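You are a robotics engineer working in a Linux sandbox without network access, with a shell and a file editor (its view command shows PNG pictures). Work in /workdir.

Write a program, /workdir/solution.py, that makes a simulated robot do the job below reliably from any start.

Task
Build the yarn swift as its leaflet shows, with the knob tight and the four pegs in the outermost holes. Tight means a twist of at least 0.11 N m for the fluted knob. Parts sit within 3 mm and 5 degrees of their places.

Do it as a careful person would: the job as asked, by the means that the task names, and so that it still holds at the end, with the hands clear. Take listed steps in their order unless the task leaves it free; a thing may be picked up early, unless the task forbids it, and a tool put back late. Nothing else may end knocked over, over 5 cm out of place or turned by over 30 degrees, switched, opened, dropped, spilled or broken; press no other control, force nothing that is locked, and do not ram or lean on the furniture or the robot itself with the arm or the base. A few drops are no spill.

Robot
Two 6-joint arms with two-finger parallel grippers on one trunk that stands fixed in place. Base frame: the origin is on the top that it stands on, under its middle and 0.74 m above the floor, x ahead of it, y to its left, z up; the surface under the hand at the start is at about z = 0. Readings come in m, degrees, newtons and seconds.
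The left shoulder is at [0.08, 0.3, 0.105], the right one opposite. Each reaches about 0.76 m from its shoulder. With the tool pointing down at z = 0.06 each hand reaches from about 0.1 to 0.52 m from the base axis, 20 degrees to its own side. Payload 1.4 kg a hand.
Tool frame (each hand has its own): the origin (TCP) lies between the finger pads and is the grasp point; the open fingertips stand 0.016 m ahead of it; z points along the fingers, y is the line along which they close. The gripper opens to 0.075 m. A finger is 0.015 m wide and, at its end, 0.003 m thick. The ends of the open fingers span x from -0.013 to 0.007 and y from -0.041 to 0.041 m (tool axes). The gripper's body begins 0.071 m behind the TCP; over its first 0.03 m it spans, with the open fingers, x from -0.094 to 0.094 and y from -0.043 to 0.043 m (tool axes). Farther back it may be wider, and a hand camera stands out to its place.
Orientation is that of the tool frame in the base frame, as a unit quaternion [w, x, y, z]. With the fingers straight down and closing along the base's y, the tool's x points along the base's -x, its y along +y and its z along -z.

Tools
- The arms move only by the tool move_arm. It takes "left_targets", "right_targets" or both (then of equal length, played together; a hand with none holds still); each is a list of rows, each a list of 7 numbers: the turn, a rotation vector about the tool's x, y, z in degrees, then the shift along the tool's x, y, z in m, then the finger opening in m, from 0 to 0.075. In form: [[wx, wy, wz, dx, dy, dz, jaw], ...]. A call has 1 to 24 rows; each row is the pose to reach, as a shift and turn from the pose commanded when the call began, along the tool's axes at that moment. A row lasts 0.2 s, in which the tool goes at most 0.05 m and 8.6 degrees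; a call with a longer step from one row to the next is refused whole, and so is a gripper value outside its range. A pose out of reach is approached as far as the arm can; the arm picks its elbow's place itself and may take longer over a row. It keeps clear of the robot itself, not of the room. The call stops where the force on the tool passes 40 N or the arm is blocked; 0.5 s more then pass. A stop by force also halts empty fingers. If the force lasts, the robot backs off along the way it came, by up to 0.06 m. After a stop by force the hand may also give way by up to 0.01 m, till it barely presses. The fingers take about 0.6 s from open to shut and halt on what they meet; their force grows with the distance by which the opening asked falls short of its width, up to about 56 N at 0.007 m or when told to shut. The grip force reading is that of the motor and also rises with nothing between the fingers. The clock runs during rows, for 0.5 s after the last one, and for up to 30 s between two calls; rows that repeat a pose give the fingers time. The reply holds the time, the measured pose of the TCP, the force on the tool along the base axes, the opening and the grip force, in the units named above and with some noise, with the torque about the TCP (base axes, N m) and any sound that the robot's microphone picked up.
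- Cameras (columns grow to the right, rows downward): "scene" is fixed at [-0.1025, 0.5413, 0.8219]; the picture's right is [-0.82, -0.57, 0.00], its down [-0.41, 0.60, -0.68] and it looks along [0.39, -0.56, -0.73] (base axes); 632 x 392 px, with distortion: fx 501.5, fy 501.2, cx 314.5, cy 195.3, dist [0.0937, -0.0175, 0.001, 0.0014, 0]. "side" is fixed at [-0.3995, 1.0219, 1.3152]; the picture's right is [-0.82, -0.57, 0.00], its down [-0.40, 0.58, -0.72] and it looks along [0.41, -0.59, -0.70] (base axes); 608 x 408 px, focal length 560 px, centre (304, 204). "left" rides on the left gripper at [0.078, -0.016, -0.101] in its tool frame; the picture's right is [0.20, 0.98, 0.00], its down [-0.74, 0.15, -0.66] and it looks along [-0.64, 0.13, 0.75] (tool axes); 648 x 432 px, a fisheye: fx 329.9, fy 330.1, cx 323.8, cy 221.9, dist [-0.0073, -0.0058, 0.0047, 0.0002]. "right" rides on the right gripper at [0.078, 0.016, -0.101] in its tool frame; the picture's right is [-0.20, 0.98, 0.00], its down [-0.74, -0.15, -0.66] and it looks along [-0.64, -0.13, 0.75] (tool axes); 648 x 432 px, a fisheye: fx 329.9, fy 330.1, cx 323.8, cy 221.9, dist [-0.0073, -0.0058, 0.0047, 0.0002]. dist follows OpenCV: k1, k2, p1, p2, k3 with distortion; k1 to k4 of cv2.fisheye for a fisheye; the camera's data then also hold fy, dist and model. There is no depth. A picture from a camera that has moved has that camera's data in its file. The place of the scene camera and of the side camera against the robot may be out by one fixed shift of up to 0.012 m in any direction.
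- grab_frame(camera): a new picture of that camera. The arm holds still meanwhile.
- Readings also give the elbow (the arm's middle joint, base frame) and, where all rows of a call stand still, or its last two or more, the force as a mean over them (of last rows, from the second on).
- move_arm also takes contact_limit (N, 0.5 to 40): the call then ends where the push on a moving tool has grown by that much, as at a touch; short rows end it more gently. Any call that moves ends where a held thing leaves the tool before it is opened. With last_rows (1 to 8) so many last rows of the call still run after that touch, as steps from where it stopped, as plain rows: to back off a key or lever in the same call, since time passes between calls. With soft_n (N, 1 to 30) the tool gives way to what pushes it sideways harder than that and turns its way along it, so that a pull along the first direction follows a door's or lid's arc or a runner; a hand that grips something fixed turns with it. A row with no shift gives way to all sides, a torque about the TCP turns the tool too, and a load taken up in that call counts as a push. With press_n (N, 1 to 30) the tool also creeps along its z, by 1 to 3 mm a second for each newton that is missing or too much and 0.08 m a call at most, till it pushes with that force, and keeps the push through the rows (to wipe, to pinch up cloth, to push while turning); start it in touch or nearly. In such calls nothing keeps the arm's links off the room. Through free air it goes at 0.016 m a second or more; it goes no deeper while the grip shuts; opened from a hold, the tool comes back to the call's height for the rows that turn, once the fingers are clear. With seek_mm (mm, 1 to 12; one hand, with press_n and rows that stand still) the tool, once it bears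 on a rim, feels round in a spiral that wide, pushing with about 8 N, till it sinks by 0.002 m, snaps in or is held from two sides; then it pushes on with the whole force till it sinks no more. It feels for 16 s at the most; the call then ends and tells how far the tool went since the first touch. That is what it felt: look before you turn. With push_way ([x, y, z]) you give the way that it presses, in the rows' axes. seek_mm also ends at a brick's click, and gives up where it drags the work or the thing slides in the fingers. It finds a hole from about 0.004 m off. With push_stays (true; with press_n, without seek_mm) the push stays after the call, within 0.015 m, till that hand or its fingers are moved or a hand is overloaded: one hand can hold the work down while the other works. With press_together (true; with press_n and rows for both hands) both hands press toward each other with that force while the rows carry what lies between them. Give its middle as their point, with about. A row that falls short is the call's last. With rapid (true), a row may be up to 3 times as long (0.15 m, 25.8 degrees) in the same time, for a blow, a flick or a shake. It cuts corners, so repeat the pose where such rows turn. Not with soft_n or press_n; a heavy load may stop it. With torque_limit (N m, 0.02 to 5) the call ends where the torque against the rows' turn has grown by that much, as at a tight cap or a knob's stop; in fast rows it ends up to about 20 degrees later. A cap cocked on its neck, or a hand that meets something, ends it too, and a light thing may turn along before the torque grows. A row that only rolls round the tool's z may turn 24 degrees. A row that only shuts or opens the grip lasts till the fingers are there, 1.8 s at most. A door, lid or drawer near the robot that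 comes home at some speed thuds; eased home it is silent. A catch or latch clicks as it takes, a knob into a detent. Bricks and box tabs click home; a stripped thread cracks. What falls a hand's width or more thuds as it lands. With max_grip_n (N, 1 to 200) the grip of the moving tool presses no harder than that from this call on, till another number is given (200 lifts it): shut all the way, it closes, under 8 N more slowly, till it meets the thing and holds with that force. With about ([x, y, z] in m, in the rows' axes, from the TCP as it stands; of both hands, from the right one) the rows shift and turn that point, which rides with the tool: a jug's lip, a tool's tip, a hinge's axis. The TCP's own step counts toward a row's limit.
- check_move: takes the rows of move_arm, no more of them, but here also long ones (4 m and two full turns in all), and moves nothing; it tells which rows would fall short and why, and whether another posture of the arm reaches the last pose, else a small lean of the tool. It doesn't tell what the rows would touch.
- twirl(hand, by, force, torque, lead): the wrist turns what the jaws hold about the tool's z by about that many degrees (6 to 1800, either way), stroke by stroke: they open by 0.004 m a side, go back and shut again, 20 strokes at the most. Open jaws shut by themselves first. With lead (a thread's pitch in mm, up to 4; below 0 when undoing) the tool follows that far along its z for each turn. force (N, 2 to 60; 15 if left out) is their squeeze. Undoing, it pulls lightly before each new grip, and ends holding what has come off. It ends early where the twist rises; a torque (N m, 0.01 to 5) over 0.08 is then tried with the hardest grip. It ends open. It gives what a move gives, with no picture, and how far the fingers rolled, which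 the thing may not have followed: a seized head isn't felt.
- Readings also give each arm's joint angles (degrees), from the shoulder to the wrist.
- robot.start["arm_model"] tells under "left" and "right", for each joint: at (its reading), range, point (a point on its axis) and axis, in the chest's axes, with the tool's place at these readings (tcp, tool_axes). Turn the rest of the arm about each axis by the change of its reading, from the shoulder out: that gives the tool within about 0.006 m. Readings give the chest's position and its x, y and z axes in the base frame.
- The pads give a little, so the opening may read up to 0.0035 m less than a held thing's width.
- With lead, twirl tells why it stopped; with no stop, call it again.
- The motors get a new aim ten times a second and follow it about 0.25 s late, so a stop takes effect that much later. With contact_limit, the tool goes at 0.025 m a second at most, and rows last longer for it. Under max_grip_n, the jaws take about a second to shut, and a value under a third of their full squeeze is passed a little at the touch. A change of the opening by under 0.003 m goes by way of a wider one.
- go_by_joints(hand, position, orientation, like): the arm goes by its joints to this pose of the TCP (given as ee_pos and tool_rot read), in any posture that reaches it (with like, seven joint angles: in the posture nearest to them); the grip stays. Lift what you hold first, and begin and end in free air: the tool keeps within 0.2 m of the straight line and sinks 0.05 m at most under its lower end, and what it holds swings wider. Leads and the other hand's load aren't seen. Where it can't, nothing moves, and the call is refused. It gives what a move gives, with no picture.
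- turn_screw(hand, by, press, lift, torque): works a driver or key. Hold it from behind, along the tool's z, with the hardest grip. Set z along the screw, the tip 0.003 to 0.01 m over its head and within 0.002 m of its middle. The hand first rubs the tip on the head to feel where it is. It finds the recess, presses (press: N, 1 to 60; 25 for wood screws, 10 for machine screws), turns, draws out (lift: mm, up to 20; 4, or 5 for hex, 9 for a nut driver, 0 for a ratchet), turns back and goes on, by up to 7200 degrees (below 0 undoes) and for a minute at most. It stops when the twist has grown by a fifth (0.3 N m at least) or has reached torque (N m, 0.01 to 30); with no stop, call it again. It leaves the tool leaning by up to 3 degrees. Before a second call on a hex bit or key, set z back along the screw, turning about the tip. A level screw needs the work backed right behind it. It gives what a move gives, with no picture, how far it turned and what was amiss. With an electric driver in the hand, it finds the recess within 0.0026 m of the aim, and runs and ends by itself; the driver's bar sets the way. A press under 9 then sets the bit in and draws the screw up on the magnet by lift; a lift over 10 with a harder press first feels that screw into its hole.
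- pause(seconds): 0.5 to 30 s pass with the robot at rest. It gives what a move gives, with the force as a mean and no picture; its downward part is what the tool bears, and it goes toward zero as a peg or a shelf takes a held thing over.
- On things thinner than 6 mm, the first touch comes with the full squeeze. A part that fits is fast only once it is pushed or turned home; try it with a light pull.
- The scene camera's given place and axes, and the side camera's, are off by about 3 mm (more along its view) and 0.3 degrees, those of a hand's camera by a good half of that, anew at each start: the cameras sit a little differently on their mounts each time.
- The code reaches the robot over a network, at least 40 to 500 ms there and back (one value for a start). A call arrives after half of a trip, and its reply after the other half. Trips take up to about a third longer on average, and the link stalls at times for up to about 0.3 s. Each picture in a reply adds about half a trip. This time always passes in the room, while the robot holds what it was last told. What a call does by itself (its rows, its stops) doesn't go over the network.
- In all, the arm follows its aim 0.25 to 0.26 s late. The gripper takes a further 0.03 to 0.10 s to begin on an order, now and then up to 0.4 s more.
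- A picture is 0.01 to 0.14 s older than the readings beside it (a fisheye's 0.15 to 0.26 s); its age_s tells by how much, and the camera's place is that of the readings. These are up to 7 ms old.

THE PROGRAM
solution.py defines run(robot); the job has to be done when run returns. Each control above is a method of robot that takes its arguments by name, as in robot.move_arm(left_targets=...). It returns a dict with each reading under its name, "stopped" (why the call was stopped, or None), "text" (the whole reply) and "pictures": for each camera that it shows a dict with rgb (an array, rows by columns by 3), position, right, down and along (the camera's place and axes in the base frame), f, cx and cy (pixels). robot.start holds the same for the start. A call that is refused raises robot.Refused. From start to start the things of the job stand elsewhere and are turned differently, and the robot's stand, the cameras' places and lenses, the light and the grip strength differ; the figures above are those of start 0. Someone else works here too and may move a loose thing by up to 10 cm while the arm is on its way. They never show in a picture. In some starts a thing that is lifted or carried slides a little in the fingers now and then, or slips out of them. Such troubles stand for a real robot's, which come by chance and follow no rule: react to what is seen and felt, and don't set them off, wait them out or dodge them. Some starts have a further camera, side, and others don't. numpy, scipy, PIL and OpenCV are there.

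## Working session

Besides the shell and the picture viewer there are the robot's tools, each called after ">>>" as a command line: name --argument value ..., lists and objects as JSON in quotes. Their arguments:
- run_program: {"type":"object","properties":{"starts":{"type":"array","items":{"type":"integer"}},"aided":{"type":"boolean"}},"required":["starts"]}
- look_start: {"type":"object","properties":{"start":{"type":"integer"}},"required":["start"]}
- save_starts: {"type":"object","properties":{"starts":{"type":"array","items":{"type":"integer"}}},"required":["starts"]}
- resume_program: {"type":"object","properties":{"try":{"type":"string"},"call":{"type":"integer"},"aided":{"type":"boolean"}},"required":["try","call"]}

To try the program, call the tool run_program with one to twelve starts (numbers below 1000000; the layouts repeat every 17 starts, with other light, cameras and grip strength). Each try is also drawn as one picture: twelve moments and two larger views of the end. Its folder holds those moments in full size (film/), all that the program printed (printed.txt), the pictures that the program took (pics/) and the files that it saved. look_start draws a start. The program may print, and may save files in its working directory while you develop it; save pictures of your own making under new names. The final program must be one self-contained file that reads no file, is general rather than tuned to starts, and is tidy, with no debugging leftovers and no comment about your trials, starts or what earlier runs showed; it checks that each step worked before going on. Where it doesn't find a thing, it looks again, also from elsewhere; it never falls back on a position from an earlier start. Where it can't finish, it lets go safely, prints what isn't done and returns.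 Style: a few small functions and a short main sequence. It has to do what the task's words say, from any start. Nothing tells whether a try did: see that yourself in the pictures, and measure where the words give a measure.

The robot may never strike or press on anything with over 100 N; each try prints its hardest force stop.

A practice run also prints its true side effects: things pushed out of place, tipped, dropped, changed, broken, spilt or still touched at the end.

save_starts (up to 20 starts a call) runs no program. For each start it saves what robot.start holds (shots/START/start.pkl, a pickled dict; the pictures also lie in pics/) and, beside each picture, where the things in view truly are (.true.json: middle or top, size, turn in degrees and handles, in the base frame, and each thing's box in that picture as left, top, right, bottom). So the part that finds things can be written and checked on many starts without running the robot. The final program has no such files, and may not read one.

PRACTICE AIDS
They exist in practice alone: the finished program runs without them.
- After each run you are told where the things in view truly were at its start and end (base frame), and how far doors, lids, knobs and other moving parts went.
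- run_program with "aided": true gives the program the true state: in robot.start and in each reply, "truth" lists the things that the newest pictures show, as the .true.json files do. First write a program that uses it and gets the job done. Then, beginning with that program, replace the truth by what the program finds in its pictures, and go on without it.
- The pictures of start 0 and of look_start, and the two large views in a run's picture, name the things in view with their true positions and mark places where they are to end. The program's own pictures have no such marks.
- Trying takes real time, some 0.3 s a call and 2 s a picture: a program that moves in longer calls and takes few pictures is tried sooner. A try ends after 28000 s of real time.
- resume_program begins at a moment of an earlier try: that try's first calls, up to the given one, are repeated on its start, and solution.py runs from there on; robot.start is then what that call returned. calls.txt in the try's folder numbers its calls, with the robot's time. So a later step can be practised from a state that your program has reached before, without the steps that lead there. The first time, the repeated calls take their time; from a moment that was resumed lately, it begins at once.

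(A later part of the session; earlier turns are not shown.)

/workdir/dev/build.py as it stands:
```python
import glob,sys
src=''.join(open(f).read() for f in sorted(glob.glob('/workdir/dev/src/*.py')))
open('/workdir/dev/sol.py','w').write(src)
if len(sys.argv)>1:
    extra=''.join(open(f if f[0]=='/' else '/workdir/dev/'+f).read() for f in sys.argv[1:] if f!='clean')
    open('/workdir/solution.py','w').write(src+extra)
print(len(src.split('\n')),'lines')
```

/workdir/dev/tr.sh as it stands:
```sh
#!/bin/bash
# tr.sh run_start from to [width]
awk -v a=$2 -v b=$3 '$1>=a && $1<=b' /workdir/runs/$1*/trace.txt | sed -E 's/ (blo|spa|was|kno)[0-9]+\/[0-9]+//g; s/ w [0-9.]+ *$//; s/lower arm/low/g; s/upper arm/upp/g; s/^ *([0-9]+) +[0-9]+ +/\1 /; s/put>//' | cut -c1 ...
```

>>> run_program --starts '[119,120,125,132,133,121,123,126,128,130,134,135]' --aided true

```text
start 119: the program ran to its end; ended at 879 s after 449 calls; force stops 0; side effects: none; picture: runs/043_start119/film.png
truly, at the start (base frame, m): swift foot middle [0.279, -0.151, 0.045], turned 93.0 degrees; thick spacer middle [0.135, -0.175, 0.011], turned -39.0 degrees; nylon washer middle [0.151, -0.067, 0.004], turned 127.0 degrees; lower swift arm middle [0.444, 0.27, 0.01], turned 180.0 degrees; upper swift arm middle [0.389, -0.4, 0.01], turned -168.0 degrees; swift peg middle [0.124, 0.064, 0.072], turned -92.0 degrees; swift peg middle [0.169, 0.063, 0.072], turned -92.0 degrees; swift peg middle [0.214, 0.062, 0.072], turned -92.0 degrees; swift peg middle [0.259, 0.06, 0.072], turned -92.0 degrees; fluted knob middle [0.437, -0.215, 0.013], turned -81.0 degrees; tulip bloom middle [0.35, 0.4, 0.02], turned -90.0 degrees; tulip bloom middle [0.4, 0.475, 0.02], turned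 -90.0 degrees; tulip bloom middle [0.25, 0.4, 0.02], turned -90.0 degrees; tulip bloom middle [0.3, 0.475, 0.02], turned -90.0 degrees; tulip bloom middle [0.2, 0.475, 0.02], turned -90.0 degrees; leaflet middle [0.601, -0.067, 0.133], turned -90.0 degrees
truly, at the end (base frame, m): swift foot middle [0.245, -0.191, 0.045], turned 100.0 degrees; thick spacer middle [0.245, -0.191, 0.037], turned -6.0 degrees; nylon washer middle [0.245, -0.191, 0.072], turned 133.0 degrees; lower swift arm middle [0.245, -0.191, 0.058], turned 62.0 degrees; upper swift arm middle [0.245, -0.191, 0.058], turned 153.0 degrees; swift peg middle [0.151, -0.367, 0.116], turned 139.0 degrees; swift peg middle [0.339, -0.015, 0.116], turned -74.0 degrees; swift peg middle [0.067, -0.1, 0.116], turned -72.0 degrees; swift peg middle [0.423, -0.282, 0.116], turned -133.0 degrees; fluted knob middle [0.245, -0.191, 0.09], turned -28.0 degrees; tulip bloom middle [0.2, 0.475, 0.02], turned -90.0 degrees; tulip bloom middle [0.25, 0.4, 0.02], turned -90.0 degrees; tulip bloom middle [0.35, 0.4, 0.02], turned -90.0 degrees; tulip bloom middle [0.4, 0.475, 0.02], turned -90.0 degrees; clay planter middle [0.32, 0.7, 0.023], turned -90.0 degrees
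448 The yarn swift is built.
449 retries 2 41:foot is not where it was. 125:right arm was stopped (stopped in row 6  calls 449 sim 879 real 1436

start 120: the program ran to its end; ended at 849 s after 491 calls; force stops 0; side effects: none; picture: runs/043_start120/film.png
truly, at the start (base frame, m): swift foot middle [0.409, -0.296, 0.045], turned -7.0 degrees; thick spacer middle [0.169, -0.431, 0.011], turned 58.0 degrees; nylon washer middle [0.29, -0.471, 0.004], turned -108.0 degrees; lower swift arm middle [0.308, -0.024, 0.01], turned 2.0 degrees; upper swift arm middle [0.227, -0.532, 0.01], turned 179.0 degrees; swift peg middle [0.182, -0.151, 0.072], turned -89.0 degrees; swift peg middle [0.227, -0.15, 0.072], turned -89.0 degrees; swift peg middle [0.272, -0.15, 0.072], turned -89.0 degrees; swift peg middle [0.317, -0.149, 0.072], turned -89.0 degrees; fluted knob middle [0.279, -0.343, 0.013], turned 45.0 degrees; tulip bloom middle [0.35, 0.225, 0.02], turned -90.0 degrees; tulip bloom middle [0.45, 0.225, 0.02], turned -90.0 degrees; tulip bloom middle [0.4, 0.15, 0.02], turned -90.0 degrees; clay planter middle [0.37, 0.45, 0.023], turned -90.0 degrees; tulip bloom middle [0.25, 0.225, 0.02], turned -90.0 degrees; tulip bloom middle [0.3, 0.15, 0.02], turned -90.0 degrees
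truly, at the end (base frame, m): swift foot middle [0.374, -0.366, 0.045], turned -11.0 degrees; thick spacer middle [0.374, -0.365, 0.037], turned 126.0 degrees; nylon washer middle [0.374, -0.366, 0.072], turned -158.0 degrees; lower swift arm middle [0.374, -0.366, 0.058], turned 26.0 degrees; upper swift arm middle [0.375, -0.366, 0.058], turned 117.0 degrees; swift peg middle [0.465, -0.544, 0.116], turned -122.0 degrees; swift peg middle [0.553, -0.277, 0.116], turned -93.0 degrees; swift peg middle [0.284, -0.188, 0.116], turned -79.0 degrees; swift peg middle [0.195, -0.454, 0.116], turned -154.0 degrees; fluted knob middle [0.374, -0.366, 0.09], turned 41.0 degrees; soil pad middle [0.245, 0.45, 0.026], turned -90.0 degrees; crochet toadstool middle [0.235, 0.675, 0.04], turned -90.0 degrees; tulip stem middle [0.276, 0.673, 0.074], turned -90.0 degrees; tulip stem middle [0.321, 0.674, 0.074], turned -90.0 degrees; clay planter middle [0.37, 0.45, 0.023], turned -90.0 degrees; tulip stem middle [0.359, 0.676, 0.074], turned -90.0 degrees
490 The yarn swift is built.
491 retries 0 calls 491 sim 848 real 1369

start 125: the program ran to its end; ended at 886 s after 494 calls; force stops 0; side effects: none; picture: runs/043_start125/film.png
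truly, at the start (base frame, m): swift foot middle [0.4, 0.031, 0.045], turned 44.0 degrees; thick spacer middle [0.232, 0.11, 0.011], turned -73.0 degrees; nylon washer middle [0.4, -0.23, 0.004], turned 154.0 degrees; lower swift arm middle [0.384, 0.338, 0.01], turned -178.0 degrees; upper swift arm middle [0.25, -0.137, 0.01], turned 4.0 degrees; swift peg middle [0.363, 0.195, 0.072], turned -88.0 degrees; swift peg middle [0.407, 0.197, 0.072], turned -88.0 degrees; swift peg middle [0.452, 0.198, 0.072], turned -88.0 degrees; swift peg middle [0.497, 0.2, 0.072], turned -88.0 degrees; fluted knob middle [0.18, -0.063, 0.013], turned -167.0 degrees; peg block middle [0.43, 0.197, 0.012], turned -88.0 degrees; tulip bloom middle [0.4, 0.55, 0.02], turned -90.0 degrees; tulip bloom middle [0.3, 0.55, 0.02], turned -90.0 degrees; leaflet middle [0.643, 0.057, 0.133], turned -90.0 degrees; tulip bloom middle [0.35, 0.625, 0.02], turned -90.0 degrees; tulip bloom middle [0.45, 0.625, 0.02], turned -90.0 degrees
truly, at the end (base frame, m): swift foot middle [0.324, 0.066, 0.045], turned 38.0 degrees; thick spacer middle [0.323, 0.066, 0.037], turned -77.0 degrees; nylon washer middle [0.324, 0.066, 0.072], turned -177.0 degrees; lower swift arm middle [0.324, 0.066, 0.058], turned -157.0 degrees; upper swift arm middle [0.323, 0.066, 0.058], turned -66.0 degrees; swift peg middle [0.14, -0.013, 0.116], turned -21.0 degrees; swift peg middle [0.507, 0.144, 0.116], turned -150.0 degrees; swift peg middle [0.243, 0.249, 0.116], turned -52.0 degrees; swift peg middle [0.404, -0.117, 0.116], turned -81.0 degrees; fluted knob middle [0.324, 0.066, 0.09], turned 142.0 degrees; tulip bloom middle [0.3, 0.55, 0.02], turned -90.0 degrees; tulip bloom middle [0.25, 0.625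, 0.02], turned -90.0 degrees; tulip bloom middle [0.35, 0.625, 0.02], turned -90.0 degrees; tulip bloom middle [0.4, 0.55, 0.02], turned -90.0 degrees; tulip bloom middle [0.45, 0.625, 0.02], turned -90.0 degrees; soil pad middle [0.245, 0.85, 0.026], turned -90.0 degrees
493 The yarn swift is built.
494 retries 1 149:washer is not where it was. calls 494 sim 886 real 1510

start 132: the program ran to its end; ended at 893 s after 474 calls; force stops 0; side effects: none; picture: runs/043_start132/film.png
truly, at the start (base frame, m): swift foot middle [0.393, -0.25, 0.045], turned 152.0 degrees; thick spacer middle [0.213, -0.246, 0.011], turned -175.0 degrees; nylon washer middle [0.238, -0.149, 0.004], turned -102.0 degrees; lower swift arm middle [0.454, 0.117, 0.01], turned 178.0 degrees; upper swift arm middle [0.24, -0.483, 0.01], turned 0.0 degrees; swift peg middle [0.229, -0.028, 0.072], turned -108.0 degrees; swift peg middle [0.272, -0.042, 0.072], turned -108.0 degrees; swift peg middle [0.314, -0.056, 0.072], turned -108.0 degrees; swift peg middle [0.357, -0.07, 0.072], turned -108.0 degrees; fluted knob middle [0.232, -0.324, 0.013], turned -167.0 degrees; tulip bloom middle [0.4, 0.25, 0.02], turned -90.0 degrees; tulip bloom middle [0.35, 0.325, 0.02], turned -90.0 degrees; tulip bloom middle [0.45, 0.325, 0.02], turned -90.0 degrees; tulip bloom middle [0.3, 0.25, 0.02], turned -90.0 degrees; tulip bloom middle [0.25, 0.325, 0.02], turned -90.0 degrees; leaflet middle [0.633, -0.217, 0.133], turned -87.0 degrees
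truly, at the end (base frame, m): swift foot middle [0.342, -0.279, 0.045], turned 149.0 degrees; thick spacer middle [0.342, -0.279, 0.037], turned -168.0 degrees; nylon washer middle [0.342, -0.279, 0.072], turned -105.0 degrees; lower swift arm middle [0.342, -0.279, 0.058], turned 159.0 degrees; upper swift arm middle [0.342, -0.279, 0.058], turned 68.0 degrees; swift peg middle [0.156, -0.206, 0.116], turned -111.0 degrees; swift peg middle [0.528, -0.352, 0.116], turned -129.0 degrees; swift peg middle [0.416, -0.093, 0.116], turned -82.0 degrees; swift peg middle [0.268, -0.465, 0.116], turned -124.0 degrees; fluted knob middle [0.342, -0.279, 0.09], turned -127.0 degrees; soil pad middle [0.245, 0.55, 0.026], turned -90.0 degrees; tulip bloom middle [0.25, 0.325, 0.02], turned -90.0 degrees; clay planter middle [0.37, 0.55, 0.023], turned -90.0 degrees; tulip bloom middle [0.35, 0.325, 0.02], turned -90.0 degrees; crochet toadstool middle [0.235, 0.775, 0.04], turned -90.0 degrees; tulip stem middle [0.276, 0.773, 0.074], turned -90.0 degrees
473 The yarn swift is built.
474 retries 1 130:lower arm does not go down. calls 474 sim 893 real 1458

start 133: the program ran to its end; ended at 776 s after 422 calls; force stops 0; side effects: none; picture: runs/043_start133/film.png
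truly, at the start (base frame, m): swift foot middle [0.327, -0.169, 0.045], turned -79.0 degrees; thick spacer middle [0.175, -0.193, 0.011], turned 64.0 degrees; nylon washer middle [0.446, -0.333, 0.004], turned -169.0 degrees; lower swift arm middle [0.357, 0.14, 0.01], turned -1.0 degrees; upper swift arm middle [0.435, -0.492, 0.01], turned -168.0 degrees; swift peg middle [0.119, 0.002, 0.072], turned -100.0 degrees; swift peg middle [0.163, -0.006, 0.072], turned -100.0 degrees; swift peg middle [0.207, -0.014, 0.072], turned -100.0 degrees; swift peg middle [0.251, -0.022, 0.072], turned -100.0 degrees; fluted knob middle [0.332, -0.328, 0.013], turned 163.0 degrees; tulip bloom middle [0.35, 0.3, 0.02], turned -90.0 degrees; tulip bloom middle [0.4, 0.375, 0.02], turned -90.0 degrees; tulip bloom middle [0.3, 0.375, 0.02], turned -90.0 degrees; tulip bloom middle [0.25, 0.3, 0.02], turned -90.0 degrees; tulip bloom middle [0.2, 0.375, 0.02], turned -90.0 degrees; leaflet middle [0.603, -0.17, 0.133], turned -90.0 degrees
truly, at the end (base frame, m): swift foot middle [0.327, -0.168, 0.045], turned -80.0 degrees; thick spacer middle [0.327, -0.168, 0.037], turned 79.0 degrees; nylon washer middle [0.326, -0.168, 0.072], turned 176.0 degrees; lower swift arm middle [0.327, -0.168, 0.058], turned 55.0 degrees; upper swift arm middle [0.327, -0.168, 0.058], turned 145.0 degrees; swift peg middle [0.163, -0.053, 0.116], turned -154.0 degrees; swift peg middle [0.212, -0.331, 0.116], turned 160.0 degrees; swift peg middle [0.49, -0.283, 0.116], turned -80.0 degrees; swift peg middle [0.443, -0.005, 0.116], turned -110.0 degrees; fluted knob middle [0.327, -0.168, 0.09], turned 151.0 degrees; tulip bloom middle [0.2, 0.375, 0.02], turned -90.0 degrees; tulip bloom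 middle [0.3, 0.375, 0.02], turned -90.0 degrees; tulip bloom middle [0.25, 0.3, 0.02], turned -90.0 degrees; soil pad middle [0.195, 0.6, 0.026], turned -90.0 degrees; tulip bloom middle [0.35, 0.3, 0.02], turned -90.0 degrees; tulip bloom middle [0.4, 0.375, 0.02], turned -90.0 degrees
421 The yarn swift is built.
422 retries 0 calls 422 sim 776 real 1248

start 121: the program ran to its end; ended at 856 s after 470 calls; force stops 0; side effects: none; picture: runs/043_start121/film.png
truly, at the start (base frame, m): swift foot middle [0.408, -0.046, 0.045], turned -117.0 degrees; thick spacer middle [0.399, -0.2, 0.011], turned -107.0 degrees; nylon washer middle [0.325, -0.215, 0.004], turned 68.0 degrees; lower swift arm middle [0.364, 0.295, 0.01], turned -3.0 degrees; upper swift arm middle [0.375, -0.319, 0.01], turned 173.0 degrees; swift peg middle [0.247, 0.167, 0.072], turned -104.0 degrees; swift peg middle [0.291, 0.156, 0.072], turned -104.0 degrees; swift peg middle [0.334, 0.145, 0.072], turned -104.0 degrees; swift peg middle [0.378, 0.134, 0.072], turned -104.0 degrees; fluted knob middle [0.26, 0.022, 0.013], turned 84.0 degrees; tulip bloom middle [0.4, 0.45, 0.02], turned -90.0 degrees; peg block middle [0.313, 0.151, 0.012], turned -104.0 degrees; tulip bloom middle [0.3, 0.45, 0.02], turned -90.0 degrees; tulip bloom middle [0.35, 0.525, 0.02], turned -90.0 degrees; tulip bloom middle [0.45, 0.525, 0.02], turned -90.0 degrees; tulip bloom middle [0.25, 0.525, 0.02], turned -90.0 degrees
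truly, at the end (base frame, m): swift foot middle [0.301, -0.094, 0.045], turned -117.0 degrees; thick spacer middle [0.301, -0.094, 0.037], turned -108.0 degrees; nylon washer middle [0.301, -0.093, 0.072], turned 115.0 degrees; lower swift arm middle [0.301, -0.094, 0.058], turned -28.0 degrees; upper swift arm middle [0.301, -0.093, 0.058], turned -119.0 degrees; swift peg middle [0.476, -0.188, 0.116], turned -133.0 degrees; swift peg middle [0.205, -0.269, 0.116], turned -148.0 degrees; swift peg middle [0.396, 0.083, 0.116], turned -103.0 degrees; swift peg middle [0.125, 0.001, 0.116], turned -103.0 degrees; fluted knob middle [0.301, -0.094, 0.09], turned 106.0 degrees; tulip bloom middle [0.25, 0.525, 0.02], turned -90.0 degrees; tulip bloom middle [0.3, 0.45, 0.02], turned -90.0 degrees; tulip bloom middle [0.35, 0.525, 0.02], turned -90.0 degrees; tulip bloom middle [0.4, 0.45, 0.02], turned -90.0 degrees; soil pad middle [0.245, 0.75, 0.026], turned -90.0 degrees; tulip bloom middle [0.45, 0.525, 0.02], turned -90.0 degrees
469 The yarn swift is built.
470 retries 0 calls 470 sim 856 real 1450

start 123: the program ran to its end; ended at 796 s after 419 calls; force stops 0; side effects: none; picture: runs/043_start123/film.png
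truly, at the start (base frame, m): swift foot middle [0.297, 0.186, 0.045], turned -17.0 degrees; thick spacer middle [0.194, 0.029, 0.011], turned 165.0 degrees; nylon washer middle [0.329, 0.05, 0.004], turned -93.0 degrees; lower swift arm middle [0.484, 0.338, 0.01], turned 94.0 degrees; upper swift arm middle [0.28, -0.103, 0.01], turned 4.0 degrees; swift peg middle [0.266, 0.394, 0.072], turned -95.0 degrees; swift peg middle [0.311, 0.39, 0.072], turned -95.0 degrees; swift peg middle [0.356, 0.386, 0.072], turned -95.0 degrees; swift peg middle [0.401, 0.382, 0.072], turned -95.0 degrees; fluted knob middle [0.431, -0.207, 0.013], turned 115.0 degrees; tulip bloom middle [0.25, 0.725, 0.02], turned -90.0 degrees; tulip bloom middle [0.3, 0.65, 0.02], turned -90.0 degrees; tulip bloom middle [0.35, 0.725, 0.02], turned -90.0 degrees; tulip bloom middle [0.4, 0.65, 0.02], turned -90.0 degrees; tulip bloom middle [0.45, 0.725, 0.02], turned -90.0 degrees; peg block middle [0.333, 0.388, 0.012], turned -95.0 degrees
truly, at the end (base frame, m): swift foot middle [0.298, 0.188, 0.045], turned -19.0 degrees; thick spacer middle [0.298, 0.188, 0.037], turned 164.0 degrees; nylon washer middle [0.298, 0.188, 0.072], turned -78.0 degrees; lower swift arm middle [0.298, 0.188, 0.058], turned 35.0 degrees; upper swift arm middle [0.298, 0.188, 0.058], turned -55.0 degrees; swift peg middle [0.185, 0.352, 0.116], turned -100.0 degrees; swift peg middle [0.135, 0.073, 0.116], turned -146.0 degrees; swift peg middle [0.462, 0.302, 0.116], turned -100.0 degrees; swift peg middle [0.412, 0.024, 0.116], turned -130.0 degrees; fluted knob middle [0.298, 0.188, 0.09], turned 134.0 degrees; tulip bloom middle [0.3, 0.65, 0.02], turned -90.0 degrees; peg block middle [0.332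, 0.388, 0.012], turned -95.0 degrees; tulip bloom middle [0.25, 0.725, 0.02], turned -90.0 degrees; tulip bloom middle [0.4, 0.65, 0.02], turned -90.0 degrees; tulip bloom middle [0.35, 0.725, 0.02], turned -90.0 degrees; tulip bloom middle [0.45, 0.725, 0.02], turned -90.0 degrees
418 The yarn swift is built.
419 retries 0 calls 419 sim 796 real 1400

start 126: the program ran to its end; ended at 968 s after 447 calls; force stops 0; side effects: none; picture: runs/043_start126/film.png
truly, at the start (base frame, m): swift foot middle [0.265, -0.014, 0.045], turned -67.0 degrees; thick spacer middle [0.278, -0.169, 0.011], turned -12.0 degrees; nylon washer middle [0.362, -0.205, 0.004], turned 21.0 degrees; lower swift arm middle [0.408, 0.359, 0.01], turned 4.0 degrees; upper swift arm middle [0.459, -0.185, 0.01], turned -88.0 degrees; swift peg middle [0.255, 0.175, 0.072], turned -93.0 degrees; swift peg middle [0.3, 0.172, 0.072], turned -93.0 degrees; swift peg middle [0.345, 0.17, 0.072], turned -93.0 degrees; swift peg middle [0.39, 0.167, 0.072], turned -93.0 degrees; fluted knob middle [0.346, -0.355, 0.013], turned -147.0 degrees; peg block middle [0.323, 0.171, 0.012], turned -93.0 degrees; tulip bloom middle [0.4, 0.45, 0.02], turned -90.0 degrees; tulip bloom middle [0.3, 0.45, 0.02], turned -90.0 degrees; tulip bloom middle [0.35, 0.525, 0.02], turned -90.0 degrees; tulip bloom middle [0.45, 0.525, 0.02], turned -90.0 degrees; tulip bloom middle [0.25, 0.525, 0.02], turned -90.0 degrees
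truly, at the end (base frame, m): swift foot middle [0.271, -0.012, 0.045], turned -73.0 degrees; thick spacer middle [0.271, -0.012, 0.037], turned -19.0 degrees; nylon washer middle [0.271, -0.011, 0.072], turned 19.0 degrees; lower swift arm middle [0.271, -0.012, 0.058], turned 35.0 degrees; upper swift arm middle [0.271, -0.011, 0.058], turned -55.0 degrees; swift peg middle [0.385, -0.175, 0.116], turned -130.0 degrees; swift peg middle [0.107, -0.126, 0.116], turned 140.0 degrees; swift peg middle [0.156, 0.152, 0.116], turned -100.0 degrees; swift peg middle [0.435, 0.103, 0.116], turned -99.0 degrees; fluted knob middle [0.271, -0.012, 0.09], turned -140.0 degrees; tulip bloom middle [0.25, 0.525, 0.02], turned -90.0 degrees; tulip bloom middle [0.3, 0.45, 0.02], turned -90.0 degrees; tulip bloom middle [0.35, 0.525, 0.02], turned -90.0 degrees; tulip bloom middle [0.4, 0.45, 0.02], turned -90.0 degrees; soil pad middle [0.245, 0.75, 0.026], turned -90.0 degrees; tulip bloom middle [0.45, 0.525, 0.02], turned -90.0 degrees
446 The yarn swift is built.
447 retries 0 calls 447 sim 968 real 1536

start 128: the program ran to its end; ended at 759 s after 443 calls; force stops 0; side effects: none; picture: runs/043_start128/film.png
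truly, at the start (base frame, m): swift foot middle [0.384, 0.199, 0.045], turned -97.0 degrees; thick spacer middle [0.165, 0.17, 0.011], turned -151.0 degrees; nylon washer middle [0.316, 0.022, 0.004], turned 84.0 degrees; lower swift arm middle [0.45, 0.531, 0.01], turned 12.0 degrees; upper swift arm middle [0.256, -0.139, 0.01], turned -18.0 degrees; swift peg middle [0.332, 0.372, 0.072], turned -99.0 degrees; swift peg middle [0.376, 0.365, 0.072], turned -99.0 degrees; swift peg middle [0.421, 0.358, 0.072], turned -99.0 degrees; swift peg middle [0.465, 0.351, 0.072], turned -99.0 degrees; fluted knob middle [0.222, 0.267, 0.013], turned -161.0 degrees; tulip bloom middle [0.3, 0.65, 0.02], turned -90.0 degrees; tulip bloom middle [0.25, 0.725, 0.02], turned -90.0 degrees; tulip bloom middle [0.35, 0.725, 0.02], turned -90.0 degrees; tulip bloom middle [0.4, 0.65, 0.02], turned -90.0 degrees; tulip bloom middle [0.45, 0.725, 0.02], turned -90.0 degrees; peg block middle [0.399, 0.361, 0.012], turned -99.0 degrees
truly, at the end (base frame, m): swift foot middle [0.33, 0.202, 0.045], turned -104.0 degrees; thick spacer middle [0.33, 0.202, 0.037], turned -158.0 degrees; nylon washer middle [0.33, 0.203, 0.072], turned 78.0 degrees; lower swift arm middle [0.33, 0.202, 0.058], turned -68.0 degrees; upper swift arm middle [0.33, 0.202, 0.058], turned 23.0 degrees; swift peg middle [0.145, 0.125, 0.116], turned -172.0 degrees; swift peg middle [0.514, 0.28, 0.116], turned -111.0 degrees; swift peg middle [0.406, 0.018, 0.116], turned -128.0 degrees; swift peg middle [0.253, 0.388, 0.116], turned -97.0 degrees; fluted knob middle [0.33, 0.202, 0.09], turned 173.0 degrees; tulip bloom middle [0.3, 0.65, 0.02], turned -90.0 degrees; tulip bloom middle [0.25, 0.725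, 0.02], turned -90.0 degrees; peg block middle [0.397, 0.362, 0.012], turned -99.0 degrees; tulip bloom middle [0.4, 0.65, 0.02], turned -90.0 degrees; tulip bloom middle [0.35, 0.725, 0.02], turned -90.0 degrees; tulip bloom middle [0.45, 0.725, 0.02], turned -90.0 degrees
442 The yarn swift is built.
443 retries 0 calls 443 sim 759 real 1284

start 130: the program ran to its end; ended at 1000 s after 439 calls; force stops 0; side effects: none; picture: runs/043_start130/film.png
truly, at the start (base frame, m): swift foot middle [0.227, 0.0, 0.045], turned 176.0 degrees; thick spacer middle [0.194, -0.211, 0.011], turned 31.0 degrees; nylon washer middle [0.206, -0.134, 0.004], turned 72.0 degrees; lower swift arm middle [0.417, 0.286, 0.01], turned 4.0 degrees; upper swift arm middle [0.414, -0.219, 0.01], turned -96.0 degrees; swift peg middle [0.319, 0.139, 0.072], turned -82.0 degrees; swift peg middle [0.363, 0.145, 0.072], turned -82.0 degrees; swift peg middle [0.408, 0.152, 0.072], turned -82.0 degrees; swift peg middle [0.452, 0.159, 0.072], turned -82.0 degrees; fluted knob middle [0.504, -0.158, 0.013], turned -52.0 degrees; tulip bloom middle [0.4, 0.45, 0.02], turned -90.0 degrees; peg block middle [0.386, 0.149, 0.012], turned -82.0 degrees; tulip bloom middle [0.3, 0.45, 0.02], turned -90.0 degrees; tulip bloom middle [0.35, 0.525, 0.02], turned -90.0 degrees; tulip bloom middle [0.45, 0.525, 0.02], turned -90.0 degrees; tulip bloom middle [0.25, 0.525, 0.02], turned -90.0 degrees
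truly, at the end (base frame, m): swift foot middle [0.196, 0.036, 0.045], turned 175.0 degrees; thick spacer middle [0.195, 0.036, 0.037], turned 106.0 degrees; nylon washer middle [0.196, 0.036, 0.072], turned 44.0 degrees; lower swift arm middle [0.196, 0.036, 0.058], turned -29.0 degrees; upper swift arm middle [0.196, 0.036, 0.058], turned -119.0 degrees; swift peg middle [0.098, -0.139, 0.116], turned -74.0 degrees; swift peg middle [0.371, -0.06, 0.116], turned -105.0 degrees; swift peg middle [0.294, 0.211, 0.116], turned -134.0 degrees; swift peg middle [0.021, 0.132, 0.116], turned 166.0 degrees; fluted knob middle [0.196, 0.036, 0.09], turned -58.0 degrees; tulip bloom middle [0.25, 0.525, 0.02], turned -90.0 degrees; tulip bloom middle [0.3, 0.45, 0.02], turned -90.0 degrees; tulip bloom middle [0.35, 0.525, 0.02], turned -90.0 degrees; tulip bloom middle [0.4, 0.45, 0.02], turned -90.0 degrees; soil pad middle [0.245, 0.75, 0.026], turned -90.0 degrees; tulip bloom middle [0.45, 0.525, 0.02], turned -90.0 degrees
438 The yarn swift is built.
439 retries 0 calls 439 sim 1000 real 1506

start 134: the program ran to its end; ended at 829 s after 417 calls; force stops 0; side effects: none; picture: runs/043_start134/film.png
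truly, at the start (base frame, m): swift foot middle [0.185, 0.145, 0.045], turned 7.0 degrees; thick spacer middle [0.126, -0.016, 0.011], turned -162.0 degrees; nylon washer middle [0.283, -0.002, 0.004], turned 9.0 degrees; lower swift arm middle [0.314, 0.492, 0.01], turned -5.0 degrees; upper swift arm middle [0.483, -0.152, 0.01], turned -177.0 degrees; swift peg middle [0.356, 0.253, 0.072], turned -65.0 degrees; swift peg middle [0.397, 0.273, 0.072], turned -65.0 degrees; swift peg middle [0.437, 0.292, 0.072], turned -65.0 degrees; swift peg middle [0.478, 0.311, 0.072], turned -65.0 degrees; fluted knob middle [0.405, 0.091, 0.013], turned -126.0 degrees; tulip bloom middle [0.3, 0.65, 0.02], turned -90.0 degrees; tulip bloom middle [0.25, 0.725, 0.02], turned -90.0 degrees; tulip bloom middle [0.4, 0.65, 0.02], turned -90.0 degrees; tulip bloom middle [0.35, 0.725, 0.02], turned -90.0 degrees; peg block middle [0.417, 0.282, 0.012], turned -65.0 degrees; tulip bloom middle [0.45, 0.725, 0.02], turned -90.0 degrees
truly, at the end (base frame, m): swift foot middle [0.238, 0.15, 0.045], turned 7.0 degrees; thick spacer middle [0.238, 0.15, 0.037], turned -135.0 degrees; nylon washer middle [0.238, 0.15, 0.072], turned 43.0 degrees; lower swift arm middle [0.237, 0.15, 0.058], turned -4.0 degrees; upper swift arm middle [0.237, 0.15, 0.058], turned -94.0 degrees; swift peg middle [0.437, 0.135, 0.116], turned -64.0 degrees; swift peg middle [0.038, 0.166, 0.116], turned -169.0 degrees; swift peg middle [0.251, 0.35, 0.116], turned -49.0 degrees; swift peg middle [0.223, -0.049, 0.116], turned -139.0 degrees; fluted knob middle [0.238, 0.15, 0.09], turned -165.0 degrees; tulip bloom middle [0.3, 0.65, 0.02], turned -90.0 degrees; tulip bloom middle [0.25, 0.725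, 0.02], turned -90.0 degrees; tulip bloom middle [0.4, 0.65, 0.02], turned -90.0 degrees; tulip bloom middle [0.35, 0.725, 0.02], turned -90.0 degrees; peg block middle [0.416, 0.282, 0.012], turned -65.0 degrees; tulip bloom middle [0.45, 0.725, 0.02], turned -90.0 degrees
416 The yarn swift is built.
417 retries 1 41:foot is not where it was. calls 417 sim 829 real 1232

start 135: the program ran to its end; ended at 957 s after 471 calls; force stops 0; side effects: none; picture: runs/043_start135/film.png
truly, at the start (base frame, m): swift foot middle [0.291, -0.123, 0.045], turned -119.0 degrees; thick spacer middle [0.345, -0.508, 0.011], turned -61.0 degrees; nylon washer middle [0.121, -0.2, 0.004], turned 161.0 degrees; lower swift arm middle [0.377, 0.182, 0.01], turned 178.0 degrees; upper swift arm middle [0.32, -0.395, 0.01], turned -1.0 degrees; swift peg middle [0.186, 0.082, 0.072], turned -101.0 degrees; swift peg middle [0.231, 0.074, 0.072], turned -101.0 degrees; swift peg middle [0.275, 0.065, 0.072], turned -101.0 degrees; swift peg middle [0.319, 0.057, 0.072], turned -101.0 degrees; fluted knob middle [0.245, -0.279, 0.013], turned -6.0 degrees; tulip bloom middle [0.3, 0.35, 0.02], turned -90.0 degrees; tulip bloom middle [0.35, 0.425, 0.02], turned -90.0 degrees; leaflet middle [0.516, -0.116, 0.133], turned -90.0 degrees; tulip bloom middle [0.25, 0.425, 0.02], turned -90.0 degrees; tulip bloom middle [0.2, 0.35, 0.02], turned -90.0 degrees; peg block middle [0.253, 0.07, 0.012], turned -101.0 degrees
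truly, at the end (base frame, m): swift foot middle [0.21, -0.054, 0.045], turned -78.0 degrees; thick spacer middle [0.21, -0.054, 0.037], turned -6.0 degrees; nylon washer middle [0.21, -0.054, 0.072], turned -112.0 degrees; lower swift arm middle [0.21, -0.053, 0.058], turned 121.0 degrees; upper swift arm middle [0.211, -0.054, 0.058], turned 31.0 degrees; swift peg middle [0.108, 0.118, 0.116], turned -134.0 degrees; swift peg middle [0.314, -0.224, 0.116], turned -104.0 degrees; swift peg middle [0.382, 0.049, 0.116], turned -105.0 degrees; swift peg middle [0.039, -0.156, 0.116], turned -75.0 degrees; fluted knob middle [0.21, -0.054, 0.09], turned 75.0 degrees; tulip bloom middle [0.15, 0.425, 0.02], turned -90.0 degrees; tulip bloom middle [0.25, 0.425, 0.02], turned -90.0 degrees; soil pad middle [0.145, 0.65, 0.026], turned -90.0 degrees; tulip bloom middle [0.2, 0.35, 0.02], turned -90.0 degrees; clay planter middle [0.27, 0.65, 0.023], turned -90.0 degrees; tulip bloom middle [0.35, 0.425, 0.02], turned -90.0 degrees
470 The yarn swift is built.
471 retries 1 49:washer had to be looked for. calls 471 sim 957 real 1566
```

```bash
cd /workdir/dev; ./tr.sh 043_start132 100 150 220 | grep -v 'settle' ; for r in ../runs/043_*; do echo $r $(grep -c 'plug_in>rise' $r/trace.txt) $(grep -E '^ *[0-9]+ +[0-9]+ [lr] slide_down 2[0-9] ' $r/trace.txt | wc -l) $(grep TWIST $r/trace.txt | tail -1 | cut -c12-) $(grep -c DRAG $r/trace.txt); done
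```

```text
100 LOOK align foo100/40 low*93/80 upp96/72 peg100/24  inhand [-30.4 -0.1 40.0] off [-0.7 -0.6 47.4] low err [-1.8 0.4 0.5] tilt 0.2/1 yaw 0.2 foot err [0.9 0.1 0.1] tilt 0.1/0
102 r slide_down 4 tcp [303.8 -266.9 107.9] lag [0.6 0.2 0.4 -0.9 -0.7 0.3] miss [4.7 -0.7 7.0]
103 LOOK slide_down foo100/40 low*94/80 upp95/65 peg100/12  inhand [-30.3 -0.0 39.9] off [6.1 0.9 41.9] low err [-0.9 0.6 0.1] tilt 1.7/3 yaw 0.4 foot err [0.3 -0.3 0.1] tilt 0.1/0
104 r slide_down 5 tcp [307.5 -266.1 107.2] lag [0.0 0.5 0.9 -0.3 0.1 0.2] miss [8.8 0.5 12.1]
105 LOOK slide_down foo100/40 low*94/80 upp95/65  inhand [-30.3 -0.0 40.0] off [10.0 -0.3 42.3] low err [-1.1 0.8 -0.5] tilt 2.8/4 yaw -0.0 foot err [0.3 0.1 0.2] tilt 0.1/0
106 r slide_down 18 tcp [305.7 -266.7 108.4] lag [0.2 0.2 0.0 0.1 0.1 0.2] miss [7.2 -0.5 6.6]
107 r slide_down 5 tcp [305.8 -266.6 107.8] lag [0.1 0.9 0.7 -0.6 0.2 -0.0] miss [7.3 -0.5 12.0]
108 LOOK slide_down foo100/40 low*95/80 upp95/65  inhand [-30.3 -0.0 39.9] off [8.2 -0.3 42.1] low err [-1.1 0.7 0.4] tilt 2.8/3 yaw -0.1 foot err [0.2 -0.0 0.3] tilt 0.1/0
109 r slide_down 19 tcp [306.2 -266.6 108.4] lag [-0.2 -0.1 0.2 -0.0 0.6 -0.0] miss [7.7 0.1 6.7]
110 r slide_down 5 tcp [306.1 -266.3 107.9] lag [-0.3 0.3 1.1 -0.9 0.7 -0.2] miss [7.7 0.4 12.0]
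111 LOOK slide_down foo100/40 low*94/80 upp95/65  inhand [-30.3 -0.0 39.9] off [8.2 0.0 42.0] low err [-1.9 1.1 0.4] tilt 2.4/3 yaw 0.1 foot err [0.3 0.0 0.3] tilt 0.2/0
112 r slide_down 19 tcp [307.1 -266.5 108.1] lag [-0.1 0.0 0.0 0.4 0.5 0.1] miss [8.5 -0.1 6.5]
113 r slide_down 5 tcp [306.8 -266.6 107.5] lag [-0.0 0.8 0.6 -0.2 0.4 0.1] miss [8.2 -0.2 11.8]
114 LOOK slide_down foo100/40 low*95/80 upp95/65  inhand [-30.3 -0.0 39.9] off [9.3 -0.9 42.2] low err [-2.0 0.2 -0.5] tilt 2.9/4 yaw -0.2 foot err [0.1 0.1 0.4] tilt 0.2/0
115 r slide_down 19 tcp [305.5 -266.2 108.6] lag [0.2 -0.0 0.3 -0.2 -0.2 0.1] miss [7.1 0.2 6.9]
116 r slide_down 5 tcp [305.5 -266.5 107.8] lag [0.1 0.8 0.7 -0.7 -0.0 0.3] miss [7.1 -0.1 12.1]
117 LOOK slide_down foo100/40 low*94/80 upp95/65  inhand [-30.3 -0.0 39.8] off [7.8 0.1 42.0] low err [-1.5 0.1 0.4] tilt 2.6/3 yaw 0.3 foot err [0.1 0.0 0.4] tilt 0.2/0
118 r slide_down 18 tcp [303.3 -267.6 108.3] lag [0.0 0.3 0.1 -0.7 0.5 0.2] miss [4.8 -1.3 6.7]
119 r slide_down 5 tcp [304.4 -267.2 107.4] lag [-0.1 0.8 0.8 -1.1 0.6 -0.1] miss [5.8 -0.9 11.9]
120 LOOK slide_down foo100/40 low*95/80 upp95/65  inhand [-30.3 -0.0 39.8] off [6.7 -1.1 41.8] low err [-1.7 1.0 0.2] tilt 2.3/3 yaw -0.3 foot err [0.0 0.1 0.4] tilt 0.2/0
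121 r slide_down 18 tcp [306.5 -265.5 108.5] lag [0.1 -0.2 0.4 -0.1 -0.0 -0.5] miss [8.1 0.9 7.1]
122 r slide_down 5 tcp [305.9 -265.8 107.5] lag [-0.2 0.7 0.8 -0.6 0.3 -0.2] miss [7.5 0.7 11.9]
123 LOOK slide_down foo100/40 low*94/80 upp95/65  inhand [-30.3 -0.0 39.8] off [8.4 0.4 42.0] low err [-2.0 0.6 0.4] tilt 2.6/3 yaw -0.0 foot err [0.0 0.2 0.5] tilt 0.3/0
124 r slide_down 18 tcp [306.5 -266.4 108.6] lag [0.2 0.0 0.2 0.2 -0.1 0.2] miss [8.1 0.3 7.0]
125 r slide_down 5 tcp [306.4 -266.8 107.9] lag [0.1 0.2 1.1 -0.8 0.1 0.1] miss [8.1 -0.2 11.8]
126 LOOK slide_down foo100/40 low*94/80 upp95/65  inhand [-30.3 -0.0 39.8] off [8.8 -0.6 41.8] low err [-1.5 0.6 0.3] tilt 2.2/3 yaw 0.3 foot err [0.0 0.3 0.5] tilt 0.3/0
127 r slide_down 19 tcp [306.0 -265.1 108.5] lag [-0.1 0.1 0.1 0.1 0.0 -0.2] miss [7.6 1.2 7.0]
128 r slide_down 5 tcp [306.3 -265.6 107.9] lag [-0.2 0.7 0.8 -0.5 0.3 -0.3] miss [7.9 0.7 12.0]
129 LOOK slide_down foo100/40 low*94/80 upp95/65  inhand [-30.3 -0.0 39.7] off [8.6 0.9 41.9] low err [-1.8 1.0 0.4] tilt 2.6/3 yaw -0.1 foot err [-0.0 0.1 0.5] tilt 0.3/0
130 r slide_down 19 tcp [307.0 -265.5 108.2] lag [-0.3 -0.1 0.2 0.2 0.6 -0.2] miss [8.4 0.7 6.6]
130 !!! Trying again, because the low does not go down.
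131 r recover>rise 5 tcp [307.2 -265.8 135.4] lag [0.1 -0.4 -0.5 -1.2 -0.4 0.1] miss [0.2 -0.2 -0.7]
131 === PUT low right [342.0 -280.9 48.5] posture [8.07 0.24 0.07 -27.76 29.69 1.26]
132 r travel 3 tcp [299.0 -266.3 125.5] lag [0.2 -0.3 -0.5 -1.0 -0.5 0.1] miss [0.5 -0.1 -0.5]
133 LOOK align foo100/40 low*97/80 upp96/72 peg100/27  inhand [-30.3 -0.0 39.6] off [-0.2 -0.2 57.0] low err [-2.0 0.9 0.5] tilt 0.4/1 yaw -0.0 foot err [0.1 0.1 0.5] tilt 0.3/0
135 LOOK align foo100/40 low*94/80 upp96/72 peg100/22  inhand [-30.3 -0.0 39.6] off [-0.6 -0.8 48.4] low err [-2.3 0.5 -0.1] tilt 0.5/1 yaw -0.3 foot err [0.2 0.3 0.5] tilt 0.3/0
137 r slide_down 4 tcp [297.8 -266.3 102.1] lag [0.1 -0.3 -0.2 -1.8 -0.5 -0.1] miss [-1.1 -0.1 0.4]
138 LOOK slide_down foo100/40 low*94/80 upp95/65 peg100/19  inhand [-30.3 -0.0 39.6] off [-0.6 -0.2 33.8] low err [-1.6 0.9 0.3] tilt 0.8/1 yaw -0.1 foot err [-0.1 0.0 0.5] tilt 0.3/0
139 r slide_down 4 tcp [297.6 -266.4 96.4] lag [0.3 0.8 0.8 -2.8 -0.7 0.4] miss [-0.9 -0.6 8.7]
140 LOOK slide_down foo99/40 low*95/80 upp94/57 peg100/15  inhand [-30.3 0.0 39.6] off [-0.3 -0.2 29.2] low err [-1.6 1.1 -0.2] tilt 0.2/1 yaw -0.4 foot err [-0.2 0.2 0.6] tilt 0.3/0
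141 r slide_down 5 tcp [297.7 -266.4 95.9] lag [-0.0 1.5 1.1 -3.1 -0.2 0.1] miss [-0.6 -0.6 12.8]
142 LOOK slide_down foo100/40 low*93/80 upp94/57 peg100/16  inhand [-30.3 0.0 39.7] off [-0.1 -0.2 29.2] low err [-1.6 1.2 -0.3] tilt 1.1/2 yaw -0.3 foot err [-0.3 0.4 0.6] tilt 0.3/0
143 r slide_down 18 tcp [298.1 -265.5 96.6] lag [-0.4 1.0 0.2 -2.0 0.1 0.3] miss [-0.3 0.1 7.4]
144 r slide_down 5 tcp [297.9 -265.6 96.1] lag [-0.3 1.4 1.1 -3.1 0.1 0.2] miss [-0.5 -0.1 12.8]
145 LOOK slide_down foo100/40 low*93/80 upp95/57 peg93/15  inhand [-30.3 -0.0 39.6] off [-0.1 0.2 29.2] low err [-1.5 0.6 -0.2] tilt 1.0/2 yaw -0.4 foot err [-0.3 0.4 0.6] tilt 0.4/0
146 r slide_down 19 tcp [297.6 -265.3 96.6] lag [-0.4 0.6 0.6 -2.5 0.0 0.2] miss [-0.9 0.2 7.4]
147 r slide_down 5 tcp [297.2 -265.4 95.7] lag [-0.3 1.4 1.2 -3.3 -0.1 0.1] miss [-1.2 0.0 12.7]
148 LOOK slide_down foo100/40 low*94/80 upp94/57 peg100/16  inhand [-30.3 -0.0 39.6] off [-0.8 0.4 28.6] low err [-1.3 0.7 0.2] tilt 0.8/2 yaw -0.6 foot err [-0.4 0.3 0.6] tilt 0.4/0
149 r slide_down 19 tcp [297.0 -264.6 86.6] lag [0.1 -0.0 -1.0 -0.9 -1.0 0.3] miss [-1.4 0.8 -2.1]
150 r slide_down 4 tcp [297.2 -264.9 72.5] lag [0.1 0.0 -0.5 -1.4 -0.8 0.2] miss [-1.2 0.6 0.2]
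../runs/043_start119 0 0 TWIST 0.68 knob z 76.5 0
../runs/043_start120 2 0 TWIST 0.66 knob z 76.2 0
../runs/043_start121 2 0 TWIST 0.58 knob z 76.3 0
../runs/043_start123 1 0 TWIST 0.53 knob z 75.7 0
../runs/043_start125 0 1 TWIST 0.63 knob z 76.4 0
../runs/043_start126 3 0 TWIST 0.64 knob z 76.5 0
../runs/043_start128 0 0 TWIST 0.48 knob z 76.2 0
../runs/043_start130 0 0 TWIST 0.60 knob z 76.7 0
../runs/043_start132 1 0 TWIST 0.47 knob z 76.4 0
../runs/043_start133 0 0 TWIST 0.56 knob z 76.0 0
../runs/043_start134 0 0 TWIST 0.65 knob z 76.5 0
../runs/043_start135 0 0 TWIST 0.42 knob z 76.0 2
```

```bash
cd /workdir/dev; grep -l crack ../runs/04*/trace.txt; ./tr.sh 043_start119 120 140 200 | grep -v settle; python build.py clean; cmp sol.py ../solution.py; grep -nE 'open\(|pickle|truth|TODO|debug' ../solution.py; tail -5 ../solution.py
```

```text
120 LOOK pick upp95/102 upp err [2.9 -1.3 -0.0] tilt 0.2/0 yaw -0.3
124 r pick>set_jaw 3 tcp [423.8 -394.9 17.7] lag [-0.1 -0.1 0.2 -0.0 0.2 -0.2] miss [0.5 -0.1 -0.3]
125 !!! Trying again, because the right arm was stopped (stopped in row 6 (right hand): the held thing left the tool; the commanded pose is now the measured one).
126 r recover>set_jaw 3 tcp [422.3 -393.9 63.6] lag [0.0 0.0 0.0 0.0 0.0 0.0] miss [-0.6 -0.1 -0.9]
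127 r recover>rise 4 tcp [419.9 -393.5 73.9] lag [-0.0 -0.0 -0.7 0.3 0.0 0.1] miss [-2.5 0.4 -4.2]
128 r recover>search>travel 7 tcp [296.4 -370.8 170.1] lag [-0.1 -0.5 0.5 -0.2 -0.3 0.0] miss [1.6 0.7 -0.1]
129 LOOK recover>search foo100/27
129 FIND upp True 1 [0.65 0.65 0.51 0.66 0.92] [388.7 -399.9 0.0]
129 === PICK upp right [388.7 -399.9 0.0] posture [-14.57 0.37 0.02 25.96 10.02 -0.04]
130 r pick>travel 7 tcp [419.3 -395.1 69.7] lag [0.3 0.5 -0.3 0.2 -0.1 0.2] miss [-0.8 -1.5 1.8]
131 LOOK pick upp100/97 upp err [4.5 -0.9 0.0] tilt 0.1/0 yaw 0.7
133 LOOK pick upp98/100 upp err [4.4 -1.0 0.0] tilt 0.1/0 yaw 0.7
139 r pick>set_jaw 3 tcp [420.9 -393.2 17.0] lag [0.1 0.1 0.1 -0.0 -0.1 0.1] miss [0.2 0.4 -1.1]
2007 lines
            del left_to_do[0]
        print("The yarn swift is built.")
    except Exception as trouble:  # whatever the cause, the hands still have to let go
        print(f"Stopped, because {trouble}. Not done: {', '.join(left_to_do)}.")
    let_go(world, hands)
```

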